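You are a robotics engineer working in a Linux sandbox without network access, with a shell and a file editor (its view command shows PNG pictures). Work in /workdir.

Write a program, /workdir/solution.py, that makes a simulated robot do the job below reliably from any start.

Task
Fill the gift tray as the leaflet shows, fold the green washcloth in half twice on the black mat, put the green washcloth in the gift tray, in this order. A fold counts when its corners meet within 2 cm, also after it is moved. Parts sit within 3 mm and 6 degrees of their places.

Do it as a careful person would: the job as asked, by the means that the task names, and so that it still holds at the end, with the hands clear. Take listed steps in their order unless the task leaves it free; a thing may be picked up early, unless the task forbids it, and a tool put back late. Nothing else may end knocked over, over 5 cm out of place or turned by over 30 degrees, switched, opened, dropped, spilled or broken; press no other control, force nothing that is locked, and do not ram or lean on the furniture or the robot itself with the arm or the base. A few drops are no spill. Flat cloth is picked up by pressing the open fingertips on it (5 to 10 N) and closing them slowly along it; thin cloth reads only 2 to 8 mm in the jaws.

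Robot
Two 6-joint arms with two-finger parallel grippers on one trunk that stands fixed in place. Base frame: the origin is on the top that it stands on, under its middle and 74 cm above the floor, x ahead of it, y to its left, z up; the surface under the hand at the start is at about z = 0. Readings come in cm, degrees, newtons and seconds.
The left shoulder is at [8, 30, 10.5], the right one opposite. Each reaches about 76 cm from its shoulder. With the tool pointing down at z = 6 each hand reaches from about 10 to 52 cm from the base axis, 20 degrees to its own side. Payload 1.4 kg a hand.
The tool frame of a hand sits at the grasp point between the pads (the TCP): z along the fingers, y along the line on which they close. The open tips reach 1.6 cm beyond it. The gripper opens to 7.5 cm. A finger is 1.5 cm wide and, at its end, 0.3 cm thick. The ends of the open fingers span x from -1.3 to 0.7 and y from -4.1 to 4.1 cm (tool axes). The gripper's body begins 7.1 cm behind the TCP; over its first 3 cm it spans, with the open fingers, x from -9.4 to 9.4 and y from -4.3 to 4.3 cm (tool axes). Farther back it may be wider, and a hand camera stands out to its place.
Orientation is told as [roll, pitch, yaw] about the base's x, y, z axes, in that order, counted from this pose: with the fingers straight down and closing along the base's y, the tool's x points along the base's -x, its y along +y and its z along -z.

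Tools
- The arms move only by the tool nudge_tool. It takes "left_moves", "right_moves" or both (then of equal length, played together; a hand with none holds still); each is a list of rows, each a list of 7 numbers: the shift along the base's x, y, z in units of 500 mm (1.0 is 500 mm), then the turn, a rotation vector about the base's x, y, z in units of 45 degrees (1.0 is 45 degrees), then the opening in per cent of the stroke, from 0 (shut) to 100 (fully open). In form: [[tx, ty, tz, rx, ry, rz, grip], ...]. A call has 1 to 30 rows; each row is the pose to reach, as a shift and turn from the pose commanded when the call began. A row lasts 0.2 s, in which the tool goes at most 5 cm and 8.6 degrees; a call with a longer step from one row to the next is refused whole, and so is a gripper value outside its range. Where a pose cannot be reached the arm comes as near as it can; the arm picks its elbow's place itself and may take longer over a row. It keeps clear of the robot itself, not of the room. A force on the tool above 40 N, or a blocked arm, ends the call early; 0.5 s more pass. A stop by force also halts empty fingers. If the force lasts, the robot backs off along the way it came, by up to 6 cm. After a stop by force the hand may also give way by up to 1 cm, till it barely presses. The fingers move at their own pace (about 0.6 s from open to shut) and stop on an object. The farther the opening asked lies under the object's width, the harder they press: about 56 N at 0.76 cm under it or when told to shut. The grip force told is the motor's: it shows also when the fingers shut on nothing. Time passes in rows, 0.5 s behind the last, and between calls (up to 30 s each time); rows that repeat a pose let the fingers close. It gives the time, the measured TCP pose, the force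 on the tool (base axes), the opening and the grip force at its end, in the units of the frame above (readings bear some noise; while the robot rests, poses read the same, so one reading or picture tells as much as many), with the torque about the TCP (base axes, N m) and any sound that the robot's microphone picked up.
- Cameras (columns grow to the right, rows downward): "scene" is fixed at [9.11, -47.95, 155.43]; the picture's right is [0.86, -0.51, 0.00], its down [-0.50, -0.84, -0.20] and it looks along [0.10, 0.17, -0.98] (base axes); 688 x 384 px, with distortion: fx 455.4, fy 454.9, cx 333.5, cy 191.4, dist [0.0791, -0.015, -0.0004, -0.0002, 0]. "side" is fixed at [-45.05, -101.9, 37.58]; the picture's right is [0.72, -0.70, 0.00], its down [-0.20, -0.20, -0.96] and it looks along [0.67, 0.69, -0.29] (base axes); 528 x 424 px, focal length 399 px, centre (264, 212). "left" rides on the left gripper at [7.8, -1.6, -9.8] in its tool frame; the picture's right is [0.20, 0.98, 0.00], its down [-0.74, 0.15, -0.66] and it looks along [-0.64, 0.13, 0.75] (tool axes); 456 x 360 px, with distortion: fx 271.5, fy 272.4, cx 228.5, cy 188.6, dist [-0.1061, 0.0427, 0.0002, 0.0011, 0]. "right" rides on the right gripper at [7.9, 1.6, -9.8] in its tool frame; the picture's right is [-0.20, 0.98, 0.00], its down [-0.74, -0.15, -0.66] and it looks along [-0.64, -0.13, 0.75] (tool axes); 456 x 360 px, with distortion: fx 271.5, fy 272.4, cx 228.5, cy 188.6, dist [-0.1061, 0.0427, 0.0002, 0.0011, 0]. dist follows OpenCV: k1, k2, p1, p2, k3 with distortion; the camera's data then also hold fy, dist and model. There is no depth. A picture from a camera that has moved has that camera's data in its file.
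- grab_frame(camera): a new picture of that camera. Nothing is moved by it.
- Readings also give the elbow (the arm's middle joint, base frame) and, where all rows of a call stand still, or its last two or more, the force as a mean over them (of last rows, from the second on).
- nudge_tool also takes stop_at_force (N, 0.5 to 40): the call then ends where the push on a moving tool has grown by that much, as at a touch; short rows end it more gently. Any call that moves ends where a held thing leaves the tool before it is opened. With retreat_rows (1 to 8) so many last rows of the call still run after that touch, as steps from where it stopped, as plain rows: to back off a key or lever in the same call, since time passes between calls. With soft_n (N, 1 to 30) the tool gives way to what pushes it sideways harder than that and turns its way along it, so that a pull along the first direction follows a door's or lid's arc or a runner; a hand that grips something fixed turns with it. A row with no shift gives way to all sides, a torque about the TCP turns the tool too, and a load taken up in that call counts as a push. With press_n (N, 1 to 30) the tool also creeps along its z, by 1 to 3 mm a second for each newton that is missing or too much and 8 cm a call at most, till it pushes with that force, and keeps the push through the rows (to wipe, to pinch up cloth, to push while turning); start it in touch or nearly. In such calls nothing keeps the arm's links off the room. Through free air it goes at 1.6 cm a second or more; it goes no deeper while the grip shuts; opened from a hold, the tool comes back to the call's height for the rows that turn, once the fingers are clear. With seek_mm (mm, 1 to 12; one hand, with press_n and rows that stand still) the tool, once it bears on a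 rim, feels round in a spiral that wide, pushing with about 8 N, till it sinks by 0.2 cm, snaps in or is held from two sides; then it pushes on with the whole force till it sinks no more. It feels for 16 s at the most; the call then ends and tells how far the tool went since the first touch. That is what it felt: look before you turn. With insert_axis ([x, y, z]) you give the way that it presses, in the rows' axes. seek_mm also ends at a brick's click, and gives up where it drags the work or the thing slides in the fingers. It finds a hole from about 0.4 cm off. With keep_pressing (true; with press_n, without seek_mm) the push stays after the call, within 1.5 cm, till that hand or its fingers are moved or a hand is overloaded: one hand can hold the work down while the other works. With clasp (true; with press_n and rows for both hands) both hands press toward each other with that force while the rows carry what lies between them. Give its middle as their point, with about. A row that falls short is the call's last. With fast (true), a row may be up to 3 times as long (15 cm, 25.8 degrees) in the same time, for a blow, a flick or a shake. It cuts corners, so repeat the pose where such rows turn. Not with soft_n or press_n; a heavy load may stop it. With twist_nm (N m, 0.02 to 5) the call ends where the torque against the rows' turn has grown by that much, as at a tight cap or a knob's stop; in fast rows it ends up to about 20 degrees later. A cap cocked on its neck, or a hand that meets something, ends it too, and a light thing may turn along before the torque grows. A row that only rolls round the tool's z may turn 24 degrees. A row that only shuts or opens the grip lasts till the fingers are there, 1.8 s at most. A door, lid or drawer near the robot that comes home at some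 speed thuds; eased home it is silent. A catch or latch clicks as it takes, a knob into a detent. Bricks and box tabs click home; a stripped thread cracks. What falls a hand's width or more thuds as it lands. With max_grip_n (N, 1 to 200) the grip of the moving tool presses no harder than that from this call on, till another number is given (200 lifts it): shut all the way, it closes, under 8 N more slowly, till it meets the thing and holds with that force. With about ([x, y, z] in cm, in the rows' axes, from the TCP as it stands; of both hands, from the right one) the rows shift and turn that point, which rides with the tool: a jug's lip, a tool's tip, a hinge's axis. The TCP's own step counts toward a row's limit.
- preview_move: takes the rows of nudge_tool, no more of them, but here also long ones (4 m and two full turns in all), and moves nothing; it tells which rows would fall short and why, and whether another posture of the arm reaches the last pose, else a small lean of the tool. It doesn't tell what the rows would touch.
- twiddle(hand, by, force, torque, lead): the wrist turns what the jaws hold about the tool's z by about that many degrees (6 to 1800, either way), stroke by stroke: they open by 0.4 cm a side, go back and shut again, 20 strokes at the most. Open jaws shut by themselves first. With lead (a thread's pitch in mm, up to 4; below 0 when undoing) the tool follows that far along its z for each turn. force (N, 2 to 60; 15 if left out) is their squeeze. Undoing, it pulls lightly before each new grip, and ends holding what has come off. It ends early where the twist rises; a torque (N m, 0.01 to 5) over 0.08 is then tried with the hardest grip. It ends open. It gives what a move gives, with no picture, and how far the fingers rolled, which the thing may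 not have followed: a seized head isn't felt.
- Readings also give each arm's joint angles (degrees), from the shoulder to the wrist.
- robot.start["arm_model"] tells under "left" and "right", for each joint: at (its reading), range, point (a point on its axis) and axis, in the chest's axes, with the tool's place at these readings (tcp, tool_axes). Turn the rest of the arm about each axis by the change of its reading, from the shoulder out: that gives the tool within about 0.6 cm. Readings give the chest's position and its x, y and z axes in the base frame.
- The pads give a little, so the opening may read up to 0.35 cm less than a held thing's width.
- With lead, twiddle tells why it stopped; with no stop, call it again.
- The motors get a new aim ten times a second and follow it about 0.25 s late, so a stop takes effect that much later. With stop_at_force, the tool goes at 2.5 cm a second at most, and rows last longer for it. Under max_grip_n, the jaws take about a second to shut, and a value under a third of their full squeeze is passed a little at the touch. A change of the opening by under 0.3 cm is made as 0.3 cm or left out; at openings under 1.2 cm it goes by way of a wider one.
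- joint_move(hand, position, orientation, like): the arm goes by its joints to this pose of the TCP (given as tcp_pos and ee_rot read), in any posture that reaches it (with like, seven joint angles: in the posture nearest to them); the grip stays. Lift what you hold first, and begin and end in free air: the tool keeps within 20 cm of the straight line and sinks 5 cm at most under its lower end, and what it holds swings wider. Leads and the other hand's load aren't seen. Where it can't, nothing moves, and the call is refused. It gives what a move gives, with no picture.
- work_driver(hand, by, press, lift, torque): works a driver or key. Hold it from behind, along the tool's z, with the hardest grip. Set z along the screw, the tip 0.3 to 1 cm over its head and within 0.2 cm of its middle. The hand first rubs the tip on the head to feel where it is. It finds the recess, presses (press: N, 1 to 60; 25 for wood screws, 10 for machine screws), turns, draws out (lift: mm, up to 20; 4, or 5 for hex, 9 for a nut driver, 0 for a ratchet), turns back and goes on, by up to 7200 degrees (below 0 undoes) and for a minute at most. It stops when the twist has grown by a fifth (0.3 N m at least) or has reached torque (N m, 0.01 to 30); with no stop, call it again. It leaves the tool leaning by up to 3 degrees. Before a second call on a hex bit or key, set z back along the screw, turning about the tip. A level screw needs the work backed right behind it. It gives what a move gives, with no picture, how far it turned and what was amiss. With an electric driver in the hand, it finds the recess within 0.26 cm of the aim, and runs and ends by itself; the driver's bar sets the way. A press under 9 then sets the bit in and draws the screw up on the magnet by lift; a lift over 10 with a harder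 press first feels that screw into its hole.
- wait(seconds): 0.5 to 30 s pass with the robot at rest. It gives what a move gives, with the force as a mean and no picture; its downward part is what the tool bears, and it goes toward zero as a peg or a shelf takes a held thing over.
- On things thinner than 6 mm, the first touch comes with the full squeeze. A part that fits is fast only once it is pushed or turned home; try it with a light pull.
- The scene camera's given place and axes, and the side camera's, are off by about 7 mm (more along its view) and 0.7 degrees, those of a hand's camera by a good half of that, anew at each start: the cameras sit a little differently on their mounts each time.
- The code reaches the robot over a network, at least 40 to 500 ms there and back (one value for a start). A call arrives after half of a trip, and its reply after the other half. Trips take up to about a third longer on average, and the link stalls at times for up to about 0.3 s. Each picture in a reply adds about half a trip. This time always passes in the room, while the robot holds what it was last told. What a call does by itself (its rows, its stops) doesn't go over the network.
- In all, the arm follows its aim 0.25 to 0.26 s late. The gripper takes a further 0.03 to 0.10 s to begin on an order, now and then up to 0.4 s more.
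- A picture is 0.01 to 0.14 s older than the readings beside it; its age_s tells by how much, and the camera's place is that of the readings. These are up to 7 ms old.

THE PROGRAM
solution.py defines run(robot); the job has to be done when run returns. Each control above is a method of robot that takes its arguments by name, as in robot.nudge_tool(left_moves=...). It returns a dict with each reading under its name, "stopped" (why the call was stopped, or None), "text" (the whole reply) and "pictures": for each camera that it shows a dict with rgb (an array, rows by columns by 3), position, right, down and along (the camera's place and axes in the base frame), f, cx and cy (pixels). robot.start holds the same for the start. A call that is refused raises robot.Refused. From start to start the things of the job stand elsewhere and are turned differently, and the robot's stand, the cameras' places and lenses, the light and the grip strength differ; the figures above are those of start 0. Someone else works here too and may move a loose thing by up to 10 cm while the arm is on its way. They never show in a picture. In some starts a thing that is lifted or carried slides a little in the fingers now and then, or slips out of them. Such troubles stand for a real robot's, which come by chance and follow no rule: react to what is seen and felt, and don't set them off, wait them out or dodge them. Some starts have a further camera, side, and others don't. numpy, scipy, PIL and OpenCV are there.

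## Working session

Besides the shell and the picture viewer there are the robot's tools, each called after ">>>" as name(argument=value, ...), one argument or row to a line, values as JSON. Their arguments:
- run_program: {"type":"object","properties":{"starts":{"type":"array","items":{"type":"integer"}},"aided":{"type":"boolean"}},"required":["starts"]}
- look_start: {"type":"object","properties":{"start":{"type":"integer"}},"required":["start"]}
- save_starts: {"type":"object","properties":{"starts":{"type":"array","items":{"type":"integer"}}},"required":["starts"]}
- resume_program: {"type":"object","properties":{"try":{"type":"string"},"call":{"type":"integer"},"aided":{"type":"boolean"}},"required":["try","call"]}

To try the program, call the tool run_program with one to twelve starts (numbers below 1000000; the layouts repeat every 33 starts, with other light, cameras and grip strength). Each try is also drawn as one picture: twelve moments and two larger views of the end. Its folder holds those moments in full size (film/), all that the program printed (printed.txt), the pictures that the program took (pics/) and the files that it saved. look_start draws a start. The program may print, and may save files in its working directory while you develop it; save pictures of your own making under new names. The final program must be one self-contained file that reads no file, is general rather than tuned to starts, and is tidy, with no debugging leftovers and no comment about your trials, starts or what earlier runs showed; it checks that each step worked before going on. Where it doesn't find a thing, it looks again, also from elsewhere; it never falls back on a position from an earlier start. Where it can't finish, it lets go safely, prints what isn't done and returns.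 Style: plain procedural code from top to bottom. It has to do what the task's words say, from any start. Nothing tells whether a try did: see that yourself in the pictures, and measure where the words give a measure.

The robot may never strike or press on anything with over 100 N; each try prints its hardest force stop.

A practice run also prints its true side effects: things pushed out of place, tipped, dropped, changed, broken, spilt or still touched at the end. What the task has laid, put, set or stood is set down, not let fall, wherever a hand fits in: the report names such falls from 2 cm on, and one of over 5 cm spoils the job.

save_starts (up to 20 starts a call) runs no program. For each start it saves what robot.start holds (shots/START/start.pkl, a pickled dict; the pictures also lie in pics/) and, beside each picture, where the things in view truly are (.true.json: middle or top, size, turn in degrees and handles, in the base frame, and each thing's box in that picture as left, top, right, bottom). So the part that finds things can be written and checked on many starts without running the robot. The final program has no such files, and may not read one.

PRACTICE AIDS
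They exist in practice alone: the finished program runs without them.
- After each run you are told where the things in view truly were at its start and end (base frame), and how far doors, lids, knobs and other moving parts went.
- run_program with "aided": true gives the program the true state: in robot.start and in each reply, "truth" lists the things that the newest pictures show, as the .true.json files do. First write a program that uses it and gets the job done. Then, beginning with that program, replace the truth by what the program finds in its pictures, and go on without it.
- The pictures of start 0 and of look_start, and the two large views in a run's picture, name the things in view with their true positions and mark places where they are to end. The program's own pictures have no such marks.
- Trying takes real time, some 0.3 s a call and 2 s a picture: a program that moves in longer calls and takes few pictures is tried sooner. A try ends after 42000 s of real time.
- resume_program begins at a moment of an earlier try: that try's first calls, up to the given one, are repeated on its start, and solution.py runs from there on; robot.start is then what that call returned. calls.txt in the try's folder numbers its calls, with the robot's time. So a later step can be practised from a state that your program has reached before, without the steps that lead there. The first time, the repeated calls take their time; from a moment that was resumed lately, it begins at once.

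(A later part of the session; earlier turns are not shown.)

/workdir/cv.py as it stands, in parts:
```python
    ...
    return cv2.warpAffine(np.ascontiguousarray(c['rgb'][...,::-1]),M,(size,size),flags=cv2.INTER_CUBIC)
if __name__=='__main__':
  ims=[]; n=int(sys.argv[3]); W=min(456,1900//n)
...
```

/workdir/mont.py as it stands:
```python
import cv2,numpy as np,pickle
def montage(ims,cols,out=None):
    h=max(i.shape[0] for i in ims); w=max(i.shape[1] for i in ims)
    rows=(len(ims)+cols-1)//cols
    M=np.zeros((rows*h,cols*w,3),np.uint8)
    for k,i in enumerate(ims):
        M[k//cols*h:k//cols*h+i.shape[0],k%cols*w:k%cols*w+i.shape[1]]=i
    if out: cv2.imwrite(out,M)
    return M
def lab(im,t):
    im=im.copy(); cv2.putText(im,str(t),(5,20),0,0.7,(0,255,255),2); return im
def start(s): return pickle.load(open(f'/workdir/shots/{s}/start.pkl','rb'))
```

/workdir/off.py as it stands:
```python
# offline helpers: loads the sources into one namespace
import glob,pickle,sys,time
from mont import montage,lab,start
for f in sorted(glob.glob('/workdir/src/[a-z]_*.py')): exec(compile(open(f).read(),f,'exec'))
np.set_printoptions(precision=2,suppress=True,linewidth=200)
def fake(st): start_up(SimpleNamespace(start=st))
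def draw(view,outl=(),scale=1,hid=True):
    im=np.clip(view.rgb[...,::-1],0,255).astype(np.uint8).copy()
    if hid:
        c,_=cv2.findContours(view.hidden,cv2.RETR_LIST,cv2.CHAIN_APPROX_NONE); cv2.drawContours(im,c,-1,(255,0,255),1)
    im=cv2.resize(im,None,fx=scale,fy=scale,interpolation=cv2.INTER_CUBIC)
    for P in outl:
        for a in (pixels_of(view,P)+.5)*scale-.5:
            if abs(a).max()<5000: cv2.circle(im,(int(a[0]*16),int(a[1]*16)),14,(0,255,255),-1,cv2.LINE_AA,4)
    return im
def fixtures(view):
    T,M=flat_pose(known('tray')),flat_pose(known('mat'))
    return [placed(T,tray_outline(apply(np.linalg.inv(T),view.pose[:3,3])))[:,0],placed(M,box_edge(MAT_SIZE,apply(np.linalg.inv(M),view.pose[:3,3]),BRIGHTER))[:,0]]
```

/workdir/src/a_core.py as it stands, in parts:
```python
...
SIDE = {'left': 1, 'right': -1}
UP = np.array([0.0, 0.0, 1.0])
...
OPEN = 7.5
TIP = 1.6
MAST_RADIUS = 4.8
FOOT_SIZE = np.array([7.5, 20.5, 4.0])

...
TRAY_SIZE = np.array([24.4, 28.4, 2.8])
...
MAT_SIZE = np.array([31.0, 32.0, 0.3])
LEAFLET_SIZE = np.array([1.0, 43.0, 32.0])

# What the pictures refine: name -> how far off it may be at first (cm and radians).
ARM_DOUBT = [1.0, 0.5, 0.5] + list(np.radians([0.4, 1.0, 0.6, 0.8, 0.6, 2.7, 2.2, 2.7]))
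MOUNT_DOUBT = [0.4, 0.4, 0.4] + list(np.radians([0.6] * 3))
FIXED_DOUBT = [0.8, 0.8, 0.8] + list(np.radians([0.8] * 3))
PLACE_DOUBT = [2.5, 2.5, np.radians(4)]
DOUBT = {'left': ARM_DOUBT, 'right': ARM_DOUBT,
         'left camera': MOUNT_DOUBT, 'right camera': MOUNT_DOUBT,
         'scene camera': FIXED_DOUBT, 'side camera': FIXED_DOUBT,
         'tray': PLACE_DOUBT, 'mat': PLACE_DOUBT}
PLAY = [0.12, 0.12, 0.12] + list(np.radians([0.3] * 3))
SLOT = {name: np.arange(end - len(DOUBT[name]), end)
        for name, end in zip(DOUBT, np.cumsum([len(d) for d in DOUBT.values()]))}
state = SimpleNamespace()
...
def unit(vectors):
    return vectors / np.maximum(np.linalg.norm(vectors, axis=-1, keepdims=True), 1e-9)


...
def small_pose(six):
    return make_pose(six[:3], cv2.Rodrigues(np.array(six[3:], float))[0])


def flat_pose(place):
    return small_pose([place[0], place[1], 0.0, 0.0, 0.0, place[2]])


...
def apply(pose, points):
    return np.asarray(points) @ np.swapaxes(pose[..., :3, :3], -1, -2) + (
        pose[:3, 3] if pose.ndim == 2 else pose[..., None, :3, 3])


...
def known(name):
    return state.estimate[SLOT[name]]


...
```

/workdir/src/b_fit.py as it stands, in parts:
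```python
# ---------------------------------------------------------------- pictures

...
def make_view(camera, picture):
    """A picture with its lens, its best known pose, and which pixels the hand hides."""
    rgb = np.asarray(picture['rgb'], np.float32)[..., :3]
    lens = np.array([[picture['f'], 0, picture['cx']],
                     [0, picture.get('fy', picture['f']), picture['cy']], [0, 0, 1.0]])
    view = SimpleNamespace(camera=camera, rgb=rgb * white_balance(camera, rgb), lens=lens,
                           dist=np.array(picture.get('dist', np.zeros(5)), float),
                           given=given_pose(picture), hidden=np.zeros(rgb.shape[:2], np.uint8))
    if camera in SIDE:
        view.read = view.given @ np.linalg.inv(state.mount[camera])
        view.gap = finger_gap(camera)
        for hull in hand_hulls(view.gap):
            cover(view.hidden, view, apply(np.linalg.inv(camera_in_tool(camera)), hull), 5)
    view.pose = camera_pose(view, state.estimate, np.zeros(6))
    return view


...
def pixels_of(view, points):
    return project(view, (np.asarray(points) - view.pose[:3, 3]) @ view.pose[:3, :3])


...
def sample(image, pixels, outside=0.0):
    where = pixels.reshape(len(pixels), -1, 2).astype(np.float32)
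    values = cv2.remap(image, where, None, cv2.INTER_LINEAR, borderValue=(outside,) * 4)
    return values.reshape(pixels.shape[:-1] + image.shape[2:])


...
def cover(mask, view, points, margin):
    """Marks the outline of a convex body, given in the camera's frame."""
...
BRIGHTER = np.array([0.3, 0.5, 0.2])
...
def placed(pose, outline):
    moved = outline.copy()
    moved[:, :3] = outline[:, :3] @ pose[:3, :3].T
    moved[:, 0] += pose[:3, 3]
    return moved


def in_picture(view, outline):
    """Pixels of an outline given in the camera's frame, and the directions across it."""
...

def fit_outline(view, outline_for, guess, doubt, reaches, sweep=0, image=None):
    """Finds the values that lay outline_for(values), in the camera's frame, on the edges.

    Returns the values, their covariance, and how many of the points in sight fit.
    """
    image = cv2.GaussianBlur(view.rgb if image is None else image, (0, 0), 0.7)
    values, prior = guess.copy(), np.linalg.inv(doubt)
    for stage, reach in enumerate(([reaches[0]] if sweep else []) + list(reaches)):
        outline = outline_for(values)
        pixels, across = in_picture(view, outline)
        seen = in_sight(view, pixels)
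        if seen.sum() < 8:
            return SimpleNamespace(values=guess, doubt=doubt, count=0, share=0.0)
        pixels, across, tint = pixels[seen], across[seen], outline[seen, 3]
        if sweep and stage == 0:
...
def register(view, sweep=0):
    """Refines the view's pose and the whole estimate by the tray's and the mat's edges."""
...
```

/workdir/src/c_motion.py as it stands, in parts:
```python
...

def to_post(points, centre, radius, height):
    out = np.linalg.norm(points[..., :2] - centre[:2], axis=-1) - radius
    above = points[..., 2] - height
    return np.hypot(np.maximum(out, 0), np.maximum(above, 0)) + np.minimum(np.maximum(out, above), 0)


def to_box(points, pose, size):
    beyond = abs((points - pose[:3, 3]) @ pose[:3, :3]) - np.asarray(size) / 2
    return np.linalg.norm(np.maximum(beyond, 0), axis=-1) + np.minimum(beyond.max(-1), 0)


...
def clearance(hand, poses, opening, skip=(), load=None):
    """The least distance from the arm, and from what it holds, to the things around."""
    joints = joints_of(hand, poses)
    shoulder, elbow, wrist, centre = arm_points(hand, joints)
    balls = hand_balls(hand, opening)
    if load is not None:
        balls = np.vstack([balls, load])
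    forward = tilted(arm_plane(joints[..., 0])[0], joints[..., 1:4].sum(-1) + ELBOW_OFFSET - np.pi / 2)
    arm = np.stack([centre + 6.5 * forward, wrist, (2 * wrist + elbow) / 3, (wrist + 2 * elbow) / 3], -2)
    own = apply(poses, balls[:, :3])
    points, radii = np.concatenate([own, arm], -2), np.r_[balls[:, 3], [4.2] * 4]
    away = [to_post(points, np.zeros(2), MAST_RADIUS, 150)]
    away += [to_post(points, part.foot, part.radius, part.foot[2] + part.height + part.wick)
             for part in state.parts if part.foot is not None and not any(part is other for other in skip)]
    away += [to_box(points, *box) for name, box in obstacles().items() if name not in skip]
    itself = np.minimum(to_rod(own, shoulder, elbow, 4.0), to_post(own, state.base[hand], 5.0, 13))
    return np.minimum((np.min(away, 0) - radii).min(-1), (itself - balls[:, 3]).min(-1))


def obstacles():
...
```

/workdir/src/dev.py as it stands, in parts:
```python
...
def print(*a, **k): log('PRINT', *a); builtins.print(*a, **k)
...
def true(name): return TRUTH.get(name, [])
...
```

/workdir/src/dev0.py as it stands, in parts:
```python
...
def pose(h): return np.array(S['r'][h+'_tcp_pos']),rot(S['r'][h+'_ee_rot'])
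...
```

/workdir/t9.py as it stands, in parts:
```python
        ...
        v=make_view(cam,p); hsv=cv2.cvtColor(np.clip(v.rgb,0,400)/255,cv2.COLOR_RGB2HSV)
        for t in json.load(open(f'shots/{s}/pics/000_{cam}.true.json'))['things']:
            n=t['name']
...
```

```bash
cd /workdir && cat > src/d_find.py <<'E'
# ---------------------------------------------------------------- finding things

def paint(view, name):
    """How much each pixel has the colour of this thing, from 0 to 1."""
    middle, spread, palest, deepest, darkest = COLOURS[name]
    hue, saturation, value = np.moveaxis(view.hsv, -1, 0)
    margins = [(spread - abs((hue - middle + 180) % 360 - 180)) / 4, 2.5 * (saturation / palest - 1),
               (deepest - saturation) / 0.06, (value - darkest) / 0.06]
    return np.clip(np.min(margins, 0) + 0.5, 0, 1).astype(np.float32)


def table_grid(step):
    return np.stack(np.meshgrid(np.arange(-20, 80, step), np.arange(-100, 90, step), 0.0,
                                indexing='ij'), -1)[:, :, 0]


def find_patch(views, name, size):
    """Where a rectangle of this colour and size most likely lies: x, y and turn."""
    grid = table_grid(0.5)
    seen = np.max([sample(paint(view, name) * (1 - view.hidden), pixels_of(view, grid + UP * size[2]))
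                   for view in views], 0)
    offsets = np.stack(np.meshgrid(*[np.arange(-25, 25.1, 0.5)] * 2, 0.0, indexing='ij'), -1)[:, :, 0]
    best_score, best = 0.0, None
    for turn in np.radians(np.arange(-20, 21, 4)):
        beyond = (abs(apply(flat_pose([0, 0, -turn]), offsets)) - np.asarray(size) / 2)[..., :2].max(-1)
        inside, around = beyond < 0, (beyond > 0) & (beyond < 3)
        score = cv2.filter2D(seen, -1, inside / inside.sum() - 0.5 * around / around.sum(),
                             borderType=cv2.BORDER_CONSTANT) - 0.1 * abs(turn)
        if score.max() > best_score:
            best_score, best = score.max(), np.r_[grid.reshape(-1, 3)[score.argmax(), :2], turn]
    return best if best_score > 0.3 else None


def box_corners(pose, size):
    signs = np.array([[x, y, z] for x in (-1, 1) for y in (-1, 1) for z in (-1, 1)])
    return apply(pose, signs * np.asarray(size) / 2)


def covered_by(view, points, margin=0):
    mask = np.zeros_like(view.hidden)
    seen = apply(np.linalg.inv(view.pose), points)
    if (seen[:, 2] > 1).any():
        cover(mask, view, np.maximum(seen, [-np.inf, -np.inf, 1]), margin)
    return mask


def silhouette(kind, foot, axis, eye, count):
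    """Points round a part's outline as seen from the eye, with the outline's direction and
    the direction out of it. Feet may be given for many places at once."""
    radius, height = SIZES[kind]
    along = ((eye - foot) @ axis)[..., None]
    radial = eye - foot - along * axis
    towards = unit(radial + 1e-6)
    sideways = np.cross(axis, towards)
    graze = np.arccos(np.minimum(radius / np.linalg.norm(radial, axis=-1, keepdims=True), 0.999))
    shares = np.linspace(-1, 1, 2 * count + 1)[1::2]
    pieces = []
    for level, end, facing in ((0, -1, along < 0), (height, 1, along > height)):
        angles = np.where(facing, np.pi + shares * (np.pi - graze), shares * graze)
        pieces.append((angles, np.full(count, level), np.full(count, end)))
    for side in (1, -1):
        pieces.append((side * graze + 0 * shares[::2], height * (shares[::2] + 1) / 2, 0 * shares[::2]))
    angles, levels, ends = (np.concatenate(column, -1)[..., None] for column in zip(*pieces))
    outward = np.cos(angles) * towards[..., None, :] + np.sin(angles) * sideways[..., None, :]
    return (foot[..., None, :] + radius * outward + levels * axis,
            np.where(ends == 0, axis, np.cross(axis, outward)), outward + ends * axis)


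def part_hull(part, spare=0.0):
    radius, height = SIZES[part.kind]
    first = unit(np.cross(part.axis, [0.3, 0.9, 0.1]))
    angles = np.linspace(0, 2 * np.pi, 12, endpoint=False)[:, None]
    ring = (radius * 1.02 + spare) * (np.cos(angles) * first + np.sin(angles) * np.cross(part.axis, first))
    return np.vstack([part.foot + ring + level * part.axis for level in (-spare, height + spare)])


def evidence_of(view, kind):
    """The picture as two layers: this kind's colour, and where that colour says anything."""
    own = paint(view, kind)
    boxes = obstacles()
    unclear = view.hidden | covered_by(view, box_corners(*boxes['tray']), 2) * (paint(view, 'wood') > 0.2)
    if 'leaflet' in boxes:
        unclear = unclear | covered_by(view, box_corners(*boxes['leaflet']))
    others = np.max([paint(view, other) for other in SIZES if other not in (kind, 'cream')], 0)
    clear = (1 - unclear) * (1 - others * (1 - own))
    return np.dstack([own * clear, clear]).astype(np.float32)


def likeness(view, evidence, kind, feet, axis):
    """How well a part at each of these places explains the picture, and how much of it shows."""
    rim = silhouette(kind, feet, axis, view.pose[:3, 3], 8)[0]
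    middle = feet[:, None] + axis * SIZES[kind][1] / 2
    core, inner, close, outer = (sample(evidence, pixels_of(view, middle + scale * (rim - middle))).mean(1)
                                 for scale in (0.4, 0.85, 1.2, 1.5))
    inside, outside = (core + 2 * inner) / 3, (close + outer) / 2
    return inside[:, 0] / (inside[:, 1] + 0.1) - outside[:, 0] / (outside[:, 1] + 0.05), inside[:, 1]


def nearby(foot, reach, count=9):
    steps = np.linspace(-reach, reach, count)
    return foot + np.stack(np.meshgrid(steps, steps, 0.0), -1).reshape(-1, 3)


def blur_of(view, foot):
    """How far off a place on the table may be that is read from this view."""
    offset = view.pose[:3, 3] - foot
    return 0.8 if view.camera == 'scene' else 0.1 + 0.012 * (offset @ offset) / max(offset[2] - 3, 1)


def standing_parts(view, evidence, kind):
    """The upright parts of this kind that the picture shows on the table."""
    feet = table_grid(1.0).reshape(-1, 3)
    feet = feet[(np.linalg.norm((feet - state.base['right'])[:, :2], axis=1) < REACH)
                & (to_box(feet, *obstacles()['tray']) > 1.5)]
    feet = feet[sample(evidence, pixels_of(view, feet + UP * SIZES[kind][1] / 2)[:, None])[:, 0, 0] > 0.1]
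    scores = likeness(view, evidence, kind, feet, UP)[0] if len(feet) else np.zeros(0)
    found = []
    while scores.max(initial=0) > 0.4:
        close = nearby(feet[scores.argmax()], 1.0)
        fine, shown = likeness(view, evidence, kind, close, UP)
        best = fine > fine.max() - 0.02
        foot = close[best].mean(0)
        if fine.max() > 0.55 and shown[best].mean() > 0.55 and blur_of(view, foot) < 2.2:
            found.append(SimpleNamespace(kind=kind, foot=foot, axis=UP, score=fine.max(),
                                         blur=blur_of(view, foot), loose=True))
        scores[np.linalg.norm(feet - foot, axis=1) < 4.5] = 0
    return found


def forget(part):
    state.parts = [other for other in state.parts if other is not part]


def notice(view):
    """Brings the list of loose parts up to date with this picture."""
    for kind in SIZES:
        evidence = evidence_of(view, kind)
        for part in [part for part in state.parts if part.kind == kind and part.loose]:
            if view.camera in SIDE and blur_of(view, part.foot) < 1.5:
                scores, shown = likeness(view, evidence, kind, nearby(part.foot, 2.0), part.axis)
                if scores.max() < 0.3 and np.median(shown) > 0.7:
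                    forget(part)
        for new in standing_parts(view, evidence, kind):
            same = [part for part in state.parts if np.linalg.norm(part.foot - new.foot) < 3.8]
            if not same:
                state.parts.append(new)
            elif same[0].kind == kind and same[0].loose and (
                    new.blur < same[0].blur or np.linalg.norm(same[0].foot - new.foot) > 3 * new.blur):
                vars(same[0]).update(vars(new))


def fit_part(view, part, shift, tilt):
    """The part as its outline in this picture shows it, or None if the outline is not there.

    It is sought within about this shift (cm along each base axis) and tilt (degrees).
    """
    into_camera = np.linalg.inv(view.pose)
    half = SIZES[part.kind][1] / 2

    def place(values):
        axis = small_pose(values)[:3, :3] @ part.axis
        return part.foot + half * (part.axis - axis) + values[:3], axis

    def outline_with(tints):
        def outline_for(values):
            rows = silhouette(part.kind, *place(values), view.pose[:3, 3], 30)
            return placed(into_camera, np.stack([*rows, np.broadcast_to(tints, rows[0].shape)], 1))
        return outline_for

    doubt = np.diag(np.square(np.r_[np.broadcast_to(shift, 3), np.radians([tilt] * 3)]))
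    colour = cv2.GaussianBlur(paint(view, part.kind), (0, 0), 1.5)
    rough = fit_outline(view, outline_with(BRIGHTER), np.zeros(6), doubt, (24, 16, 10, 6, 4),
                        image=np.dstack([-60 * colour] * 3))
    pixels, across = in_picture(view, outline_with(BRIGHTER)(rough.values))
    inside, outside = (sample(cv2.blur(view.rgb, (3, 3)), pixels + step * across) for step in (-4, 4))
    fit = fit_outline(view, outline_with(unit(outside - inside)), np.zeros(6), doubt, (3, 2, 2),
                      start=rough.values)
    if fit.count < 20 or fit.share < 0.5:
        return None
    foot, axis = place(fit.values)
    return SimpleNamespace(**{**vars(part), 'foot': foot, 'axis': axis, 'share': fit.share})


E
python3 - <<'E'
import re
p='/workdir/src/a_core.py'; s=open(p).read()
s=s.replace('''LEAFLET_SIZE = np.array([1.0, 43.0, 32.0])
''','''LEAFLET_SIZE = np.array([1.0, 43.0, 32.0])
CLOTH_SIZE = np.array([28.3, 28.3, 0.6])
CANDLES = ('blue', 'purple', 'cream', 'pink')
SIZES = {'glass': (2.5, 3.6), **{colour: (2.1, 6.7) for colour in CANDLES}}
WICK = 0.8

# Hue and its spread (degrees), least and greatest saturation, least brightness.
COLOURS = {'glass': (17, 17, 0.36, 2, 0.12), 'wood': (31, 6, 0.32, 2, 0.12),
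           'cloth': (135, 45, 0.13, 2, 0.12), 'blue': (212, 14, 0.3, 2, 0.2),
           'purple': (265, 20, 0.25, 2, 0.2), 'pink': (339, 18, 0.2, 2, 0.25),
           'cream': (48, 18, 0.075, 0.3, 0.33)}
''').replace("TIP = 1.6\n","TIP = 1.6\nREACH = 70\n")
open(p,'w').write(s)
p='/workdir/src/b_fit.py'; s=open(p).read()
s=s.replace('''    if camera in SIDE:
        view.read =''','''    view.hsv = cv2.cvtColor(cv2.GaussianBlur(view.rgb, (0, 0), 0.7) / 255, cv2.COLOR_RGB2HSV)
    if camera in SIDE:
        view.read =''')
s=s.replace("reaches, sweep=0, image=None):","reaches, sweep=0, image=None, start=None):").replace("values, prior = guess.copy(), np.linalg.inv(doubt)","values, prior = guess if start is None else start, np.linalg.inv(doubt)")
open(p,'w').write(s)
p='/workdir/src/c_motion.py'; s=open(p).read()
s=s.replace('''def to_post(points, centre, radius, height):
    out = np.linalg.norm(points[..., :2] - centre[:2], axis=-1) - radius
    above = points[..., 2] - height
''','''def to_post(points, foot, radius, height, axis=UP):
    along = (points - foot) @ axis
    out = np.linalg.norm(points - foot - along[..., None] * axis, axis=-1) - radius
    above = abs(along - height / 2) - height / 2
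''').replace("to_post(points, np.zeros(2), MAST_RADIUS, 150)","to_post(points, np.zeros(3), MAST_RADIUS, 150)")
s=s.replace('''    away += [to_post(points, part.foot, part.radius, part.foot[2] + part.height + part.wick)
             for part in state.parts if part.foot is not None and not any(part is other for other in skip)]
''','''    away += [to_post(points, part.foot, SIZES[part.kind][0],
                     SIZES[part.kind][1] + WICK * (part.kind in CANDLES), part.axis)
             for part in state.parts if not any(part is other for other in skip)]
''').replace("to_post(own, state.base[hand], 5.0, 13)","to_post(own, state.base[hand] * [1, 1, 0], 5.0, 13)")
s=s.replace("if name not in skip]","\n             if not any(name is other for other in skip)]".lstrip('\n ') if 0 else "if name not in skip]")
open(p,'w').write(s)
E
cat > t10.py <<'E'
from off import *
import json
def truth(s):
    T={}
    for cam in start(s)['pictures']:
        for t in json.load(open(f'shots/{s}/pics/000_{cam}.true.json'))['things']:
            if 'votive' in t['name']: T[tuple(t['centre'])]=t['name'].split()[0].replace('votive','glass')
    return T
if __name__=='__main__':
  ims=[]
  for s in range(40):
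    st=start(s); fake(st); dy=30*(s%33 in(13,19,24)); t0=time.time()
    V={c:make_view(c,p) for c,p in st['pictures'].items()}
    a=find_patch([V['scene']],'wood',TRAY_SIZE); b=find_patch([V['scene']],'cloth',CLOTH_SIZE)
    if a is None or b is None: print(s,'NONE',a,b); continue
    state.estimate[SLOT['tray']]=a; state.estimate[SLOT['mat']]=b
    ok=register(V['scene'],sweep=8); notice(V['scene']); T=truth(s); e=[]; fp=[]
    for p in state.parts:
        d=min([np.hypot(*(p.foot[:2]-c[:2])) for c,k in T.items() if k==p.kind])
        (e.append(d) if d<3.5 else fp.append((p.kind,*p.foot[:2].round().tolist(),round(float(p.score),2))))
    print(s,(a-[28.8,-32+dy,0])*[1,1,57],(b-[29.8,1.5+dy,0])*[1,1,57],int(ok),'%.2f'%V['scene'].fit.share,known('tray')[:2]-[28.8,-32+dy],len(e),'%.1f'%max(e,default=0),fp)
  print(time.time()-t0)
E
python3 t10.py | sed -E 's/ +/ /g; s/\[ /[/g'
```

```text
0 [-0.3 0.5 0. ] [0.2 0. 0. ] 1 0.90 [0.65 1.31] 6 2.0 [('glass', 16.0, -84.0, 0.7), ('glass', 63.0, -8.0, 0.57)]
1 [0.2 0.5 0. ] [0.7 -1.5 0. ] 1 0.87 [0.03 -0.54] 6 0.9 [('cream', 71.0, -56.0, 0.81), ('cream', 71.0, -40.0, 0.68)]
2 [-0.8 0. 0. ] [-0.3 -0.5 0. ] 1 0.76 [0.13 -0.12] 3 0.7 [('glass', 16.0, -85.0, 0.63)]
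3 [0.7 0.5 0. ] [0.7 1. 0. ] 1 0.89 [0.13 0.54] 6 1.3 [('glass', 16.0, -85.0, 0.67)]
4 [0.7 1. 0. ] [-0.3 0.5 0. ] 1 0.99 [0.07 0.65] 5 1.5 [('glass', 58.0, -14.0, 0.71), ('glass', 51.0, -11.0, 0.68), ('glass', 50.0, -32.0, 0.69), ('glass', 50.0, -16.0, 0.57), ('glass', 51.0, -37.0, 0.62), ('cream', 72.0, -40.0, 0.82), ('cream', 58.0, -40.0, 0.59)]
5 [0.2 0. 0. ] [0.7 0. 0. ] 1 0.85 [0.72 -0.14] 5 1.3 [('glass', 16.0, -85.0, 0.57)]
6 [-0.8 -0.5 0. ] [-0.8 -1. 0. ] 1 0.90 [-0.02 -0.26] 2 0.6 [('glass', 16.0, -86.0, 0.61)]
7 [-1.3 0.5 0. ] [-0.8 0.5 0. ] 1 0.98 [-0.81 -0. ] 4 1.3 [('glass', 15.0, -86.0, 0.56)]
8 [-1.3 2. 0. ] [-0.3 1. 0. ] 1 1.00 [0.74 0.7 ] 4 1.5 [('cream', 66.0, -42.0, 0.6)]
9 [0.7 -1.5 0. ] [1.7 -1.5 0. ] 1 0.87 [1.04 -0.56] 6 1.2 [('glass', 16.0, -86.0, 0.63), ('glass', 55.0, -36.0, 0.56)]
10 [0.7 0. 0. ] [0.7 -0.5 0. ] 1 0.97 [0.39 0.26] 4 1.1 [('glass', 52.0, -11.0, 0.63), ('glass', 60.0, -7.0, 0.58), ('glass', 17.0, -92.0, 0.55), ('glass', 52.0, -15.0, 0.57), ('glass', 60.0, -11.0, 0.56)]
11 [1.7 -0.5 0. ] [1.2 -2.5 0. ] 1 0.99 [0.11 -1.4 ] 8 1.9 [('cream', 73.0, -44.0, 0.61)]
12 [0.7 0. 0. ] [0.7 -0.5 0. ] 1 0.75 [1.51 1.09] 3 2.0 [('glass', 17.0, -84.0, 0.63), ('cream', 68.0, -22.0, 0.6), ('cream', 68.0, -37.0, 0.6)]
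13 [-0.3 2. 0. ] [0.2 2. 0. ] 1 0.96 [0.6 1.93] 3 2.6 [('glass', 16.0, -53.0, 0.57)]
14 [0.2 0.5 0. ] [1.2 0.5 0. ] 1 0.99 [0.44 0.88] 4 1.3 [('glass', 52.0, -14.0, 0.64), ('glass', 60.0, -10.0, 0.59), ('glass', 16.0, -91.0, 0.55), ('glass', 52.0, -10.0, 0.62), ('cream', 9.0, -90.0, 0.55)]
15 [-0.3 0. 0. ] [0.2 0. 0. ] 1 0.88 [0.46 0.5 ] 5 0.9 [('glass', 52.0, -36.0, 0.56), ('cream', 67.0, -35.0, 0.62)]
16 [-0.8 0.5 0. ] [-1.3 0.5 0. ] 1 0.98 [-1.35 1.24] 6 2.0 [('glass', 49.0, -35.0, 0.65), ('glass', 50.0, -9.0, 0.57), ('glass', 50.0, -30.0, 0.59), ('cream', 57.0, -21.0, 0.6), ('cream', 57.0, -34.0, 0.6)]
17 [0.7 -0.5 0. ] [0.2 -0.5 0. ] 1 1.00 [-0.39 -0.07] 7 0.5 []
18 [-1.8 0.5 0. ] [-1.8 0.5 0. ] 1 0.99 [-1.24 0.98] 5 1.6 [('cream', 59.0, -36.0, 0.55)]
19 [-0.8 1. 0. ] [0.7 1. 0. ] 1 0.66 [-0.58 -0.25] 4 1.0 []
20 [0.2 -1. 0. ] [0.2 -1. 0. ] 1 0.99 [-0.35 0.31] 4 0.6 [('glass', 49.0, -33.0, 0.61), ('cream', 9.0, -91.0, 0.58)]
21 [-1.3 0. 0. ] [-0.8 0. 0. ] 1 0.88 [-0.5 0.36] 7 0.7 [('glass', 16.0, -85.0, 0.59)]
22 [0.7 2.5 0. ] [1.2 2.5 0. ] 1 0.91 [1.04 1.93] 4 2.6 [('glass', 17.0, -83.0, 0.59)]
23 [-0.3 2. 0. ] [-0.3 2.5 0. ] 1 0.74 [-0.26 1.36] 2 1.6 [('glass', 16.0, -84.0, 0.59)]
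24 [2.2 -1. 0. ] [2.7 -2. 0. ] 1 0.96 [1.77 0.06] 6 2.1 [('cream', 16.0, -61.0, 0.55)]
25 [-0.8 2.5 0. ] [-0.8 2. 0. ] 1 0.86 [0.69 1.82] 5 2.4 [('glass', 17.0, -84.0, 0.59)]
26 [-2.3 0.5 0. ] [-2.3 0. 0. ] 1 0.99 [-0.82 0.44] 4 1.4 [('cream', 64.0, -42.0, 0.63)]
27 [1.7 -1. 0. ] [1.2 -1. 0. ] 1 0.96 [1.38 -0.26] 3 1.9 [('glass', 17.0, -86.0, 0.63), ('glass', 52.0, -31.0, 0.55)]
28 [-0.8 0. 0. ] [-0.8 0. 0. ] 1 0.80 [-0.17 0.12] 5 0.4 [('glass', 16.0, -85.0, 0.66)]
29 [-0.3 0.5 0. ] [0.2 0. 0. ] 1 0.99 [-1.3 1.04] 4 1.9 [('glass', 49.0, -32.0, 0.6), ('glass', 15.0, -91.0, 0.56), ('cream', 8.0, -90.0, 0.59), ('cream', 55.0, -41.0, 0.59), ('cream', 55.0, -26.0, 0.62)]
30 [-1.8 1. 0. ] [-2.3 1. 0. ] 1 0.99 [-1.57 1.32] 6 2.9 [('glass', 50.0, -8.0, 0.66), ('glass', 49.0, -34.0, 0.59)]
31 [0.7 2.5 0. ] [1.2 1. 0. ] 1 0.94 [1.41 0.49] 6 2.4 [('cream', 74.0, -37.0, 0.64)]
32 [0.7 0. 0. ] [1.2 0. 0. ] 1 0.84 [1.12 0.6 ] 4 1.3 [('cream', 15.0, -91.0, 0.56)]
33 [-1.3 0. 0. ] [-1.3 0. 0. ] 1 0.95 [-0.51 1.14] 3 1.5 [('glass', 15.0, -84.0, 0.59)]
34 [-1.8 -1. 0. ] [-1.3 -1. 0. ] 1 0.78 [-0.4 -0.22] 1 0.5 [('glass', 16.0, -86.0, 0.61), ('cream', 64.0, -22.0, 0.55), ('cream', 64.0, -37.0, 0.59)]
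35 [-0.3 0. 0. ] [-0.3 -0.5 0. ] 1 0.78 [1.03 0.44] 3 1.4 [('glass', 17.0, -85.0, 0.56)]
36 [-0.3 0. 0. ] [0.7 0. 0. ] 1 0.95 [-0.25 0.63] 6 1.1 [('glass', 15.0, -84.0, 0.6)]
37 [-0.3 1. 0. ] [-0.3 0.5 0. ] 1 0.98 [-0.39 0.63] 6 1.2 [('glass', 50.0, -33.0, 0.66), ('glass', 51.0, -12.0, 0.67), ('glass', 58.0, -13.0, 0.57), ('glass', 50.0, -37.0, 0.61), ('glass', 50.0, -17.0, 0.58), ('cream', 75.0, -39.0, 0.57)]
38 [0.2 0.5 0. ] [0.2 0.5 0. ] 1 0.86 [0.65 0.52] 3 0.8 [('cream', 65.0, -37.0, 0.58), ('cream', 65.0, -22.0, 0.56)]
39 [0.2 0. 0. ] [0.7 0. 0. ] 1 0.79 [0.81 0.3 ] 4 2.1 [('glass', 17.0, -85.0, 0.57), ('cream', 66.0, -22.0, 0.55), ('cream', 65.0, -37.0, 0.56)]
1.0510094165802002
```

```bash
cd /workdir && ls src && cat build.sh && cat src/a_core.py
```

```text
a_core.py
b_fit.py
c_motion.py
d_find.py
dev.py
dev0.py
exp.py
old
x1.py
x2.py
x3.py
x4.py
x5.py
xlib.py
#!/bin/bash
# build.sh            -> final program;  build.sh dev [exp.py] -> with logging wrapper
cd /workdir
if [ -z "$1" ]; then cat src/[a-w]_*.py > solution.py
else (cat src/[a-w]_*.py; echo; echo "MAIN = globals().get('run')"; cat src/dev.py; [ -n "$2" ] && cat src/xlib.py src/$2) > solution.py; fi
python3 -m py_compile solution.py && echo built $(wc -l < solution.py) lines
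"""Fill the gift tray, fold the washcloth twice and lay it in the tray.

Lengths are in cm. A pose is a 4 x 4 matrix in the base frame. The arms' readings are
a few degrees off, so every hand picture of the tray or the mat refines a model of that
error, and all poses below are true poses unless they are called 'read'.
"""
from types import SimpleNamespace

import cv2
import numpy as np
from scipy.spatial.transform import Rotation

# The robot.
SIDE = {'left': 1, 'right': -1}
UP = np.array([0.0, 0.0, 1.0])
POINTING_DOWN = np.diag([-1.0, 1.0, -1.0])
SHOULDER_RADIUS, UPPER_ARM, FOREARM, WRIST_LINK = 2.0, 26.4, 25.23, 7.46
WRIST_CENTRE = np.array([-4.4, 0.0, -16.5])
JOINT_LOW = np.radians([-140, -80, 14, -84, -80, -113])
JOINT_HIGH = np.radians([140, 110, 152, 84, 80, 113])
ELBOW_OFFSET = np.radians(13.75)
OPEN = 7.5
TIP = 1.6
REACH = 70
MAST_RADIUS = 4.8
FOOT_SIZE = np.array([7.5, 20.5, 4.0])

# The things of the job.
TRAY_SIZE = np.array([24.4, 28.4, 2.8])
TRAY_WALL = 0.6
STRIP_EDGE = -6.4
BAY_CENTRE = np.array([0.0, 3.6, 0.6])
RECESSES = np.array([[x, -10.3, 2.65] for x in (9.0, 3.0, -3.0, -9.0)])
RECESS_RADIUS = 2.59
MAT_SIZE = np.array([31.0, 32.0, 0.3])
LEAFLET_SIZE = np.array([1.0, 43.0, 32.0])
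CLOTH_SIZE = np.array([28.3, 28.3, 0.6])
CANDLES = ('blue', 'purple', 'cream', 'pink')
SIZES = {'glass': (2.5, 3.6), **{colour: (2.1, 6.7) for colour in CANDLES}}
WICK = 0.8

# Hue and its spread (degrees), least and greatest saturation, least brightness.
COLOURS = {'glass': (17, 17, 0.36, 2, 0.12), 'wood': (31, 6, 0.32, 2, 0.12),
           'cloth': (135, 45, 0.13, 2, 0.12), 'blue': (212, 14, 0.3, 2, 0.2),
           'purple': (265, 20, 0.25, 2, 0.2), 'pink': (339, 18, 0.2, 2, 0.25),
           'cream': (48, 18, 0.075, 0.3, 0.33)}

# What the pictures refine: name -> how far off it may be at first (cm and radians).
ARM_DOUBT = [1.0, 0.5, 0.5] + list(np.radians([0.4, 1.0, 0.6, 0.8, 0.6, 2.7, 2.2, 2.7]))
MOUNT_DOUBT = [0.4, 0.4, 0.4] + list(np.radians([0.6] * 3))
FIXED_DOUBT = [0.8, 0.8, 0.8] + list(np.radians([0.8] * 3))
PLACE_DOUBT = [2.5, 2.5, np.radians(4)]
DOUBT = {'left': ARM_DOUBT, 'right': ARM_DOUBT,
         'left camera': MOUNT_DOUBT, 'right camera': MOUNT_DOUBT,
         'scene camera': FIXED_DOUBT, 'side camera': FIXED_DOUBT,
         'tray': PLACE_DOUBT, 'mat': PLACE_DOUBT}
PLAY = [0.12, 0.12, 0.12] + list(np.radians([0.3] * 3))
SLOT = {name: np.arange(end - len(DOUBT[name]), end)
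        for name, end in zip(DOUBT, np.cumsum([len(d) for d in DOUBT.values()]))}

state = SimpleNamespace()


class GiveUp(Exception):
    """A step cannot be finished."""


# ---------------------------------------------------------------- poses and kinematics

def unit(vectors):
    return vectors / np.maximum(np.linalg.norm(vectors, axis=-1, keepdims=True), 1e-9)


def make_pose(position, rotation):
    shape = np.broadcast_shapes(np.shape(position)[:-1], np.shape(rotation)[:-2])
    pose = np.zeros(shape + (4, 4))
    pose[..., :3, :3], pose[..., :3, 3], pose[..., 3, 3] = rotation, position, 1.0
    return pose


def small_pose(six):
    return make_pose(six[:3], cv2.Rodrigues(np.array(six[3:], float))[0])


def flat_pose(place):
    return small_pose([place[0], place[1], 0.0, 0.0, 0.0, place[2]])


def tool_pose(position, yaw=0.0, lean=0.0):
    """The hand faces along yaw, camera behind; lean tips the fingers forward (degrees)."""
    angles = np.stack(np.broadcast_arrays(yaw, np.negative(lean)), -1)
    turn = Rotation.from_euler('ZY', angles, degrees=True).as_matrix()
    return make_pose(position, turn @ POINTING_DOWN)


def shifted(pose, shift):
    return make_pose(pose[..., :3, 3] + shift, pose[..., :3, :3])


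def apply(pose, points):
    return np.asarray(points) @ np.swapaxes(pose[..., :3, :3], -1, -2) + (
        pose[:3, 3] if pose.ndim == 2 else pose[..., None, :3, 3])


def turn_between(first, second):
    """Rotation vector in degrees that takes the first pose to the second."""
    turn = second[..., :3, :3] @ np.swapaxes(first[..., :3, :3], -1, -2)
    return Rotation.from_matrix(turn).as_rotvec(degrees=True)


def arm_plane(swing):
    """The outward and the sideways direction of an arm that is swung by this angle."""
    zero = np.zeros_like(swing)
    return (np.stack([np.cos(swing), np.sin(swing), zero], -1),
            np.stack([-np.sin(swing), np.cos(swing), zero], -1))


def tilted(outward, angle):
    return outward * np.sin(angle)[..., None] + UP * np.cos(angle)[..., None]


def joints_of(hand, pose):
    """Swing, shoulder, elbow, wrist pitch, wrist yaw and roll; the elbow is 0 out of reach."""
    tool_x, tool_z = pose[..., :3, 0], pose[..., :3, 2]
    wrist = pose[..., :3, 3] + pose[..., :3, :3] @ WRIST_CENTRE - state.base[hand]
    swing = np.arctan2(wrist[..., 1], wrist[..., 0])
    outward, sideways = arm_plane(swing)
    pitch = np.arctan2((tool_z * outward).sum(-1), tool_z[..., 2]) % (2 * np.pi)
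    out = (wrist * outward).sum(-1) - SHOULDER_RADIUS - WRIST_LINK * np.sin(pitch)
    high = wrist[..., 2] - WRIST_LINK * np.cos(pitch)
    cosine = (out ** 2 + high ** 2 - UPPER_ARM ** 2 - FOREARM ** 2) / (2 * UPPER_ARM * FOREARM)
    elbow = np.arccos(np.clip(cosine, -1, 1))
    shoulder = np.arctan2(out, high) - np.arctan2(FOREARM * np.sin(elbow),
                                                  UPPER_ARM + FOREARM * np.cos(elbow))
    unrolled = tilted(outward, pitch + np.pi / 2)
    roll = np.arctan2((tool_x * np.cross(tool_z, unrolled)).sum(-1), (tool_x * unrolled).sum(-1))
    return np.stack([swing, shoulder, elbow, pitch - shoulder - elbow - ELBOW_OFFSET,
                     np.arcsin(np.clip((tool_z * sideways).sum(-1), -1, 1)), roll], -1)


def arm_points(hand, joints):
    """Shoulder, elbow, wrist pitch axis and wrist centre."""
    outward = arm_plane(joints[..., 0])[0]
    forearm = joints[..., 1] + joints[..., 2]
    shoulder = state.base[hand] + SHOULDER_RADIUS * outward
    elbow = shoulder + UPPER_ARM * tilted(outward, joints[..., 1])
    wrist = elbow + FOREARM * tilted(outward, forearm)
    return shoulder, elbow, wrist, wrist + WRIST_LINK * tilted(
        outward, forearm + joints[..., 3] + ELBOW_OFFSET)


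def pose_from(hand, joints):
    outward, sideways = arm_plane(joints[..., 0])
    pitch = joints[..., 1:4].sum(-1) + ELBOW_OFFSET
    yaw, roll = joints[..., 4:5], joints[..., 5:6]
    tool_z = tilted(outward, pitch) * np.cos(yaw) + sideways * np.sin(yaw)
    unrolled = tilted(outward, pitch + np.pi / 2)
    tool_x = unrolled * np.cos(roll) + np.cross(tool_z, unrolled) * np.sin(roll)
    rotation = np.stack([tool_x, np.cross(tool_z, tool_x), tool_z], -1)
    return make_pose(arm_points(hand, joints)[3] - rotation @ WRIST_CENTRE, rotation)


def stand_error(hand, error):
    """The first five of an arm's errors shift and tilt its stand; the rest offset its joints."""
    foot = make_pose(state.base[hand] * [1, 1, 0], np.eye(3))
    return foot @ small_pose(np.r_[error[:5], 0.0]) @ np.linalg.inv(foot)


def true_from_read(hand, read, error):
    return stand_error(hand, error) @ pose_from(hand, joints_of(hand, read) + error[5:])


def read_joints(hand, pose):
    error = known(hand)
    return joints_of(hand, np.linalg.inv(stand_error(hand, error)) @ pose) - error[5:]


def reachable(hand, pose):
    joints = read_joints(hand, pose)
    return ((joints > JOINT_LOW) & (joints < JOINT_HIGH)).all(-1)


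def known(name):
    return state.estimate[SLOT[name]]


def read_pose(hand):
    angles = state.reading[hand + '_ee_rot']
    turn = Rotation.from_euler('xyz', angles, degrees=True).as_matrix()
    return make_pose(state.reading[hand + '_tcp_pos'], turn @ POINTING_DOWN)


def hand_pose(hand):
    return true_from_read(hand, read_pose(hand), known(hand))


def finger_gap(hand):
    return state.reading[hand + '_finger_gap']
```

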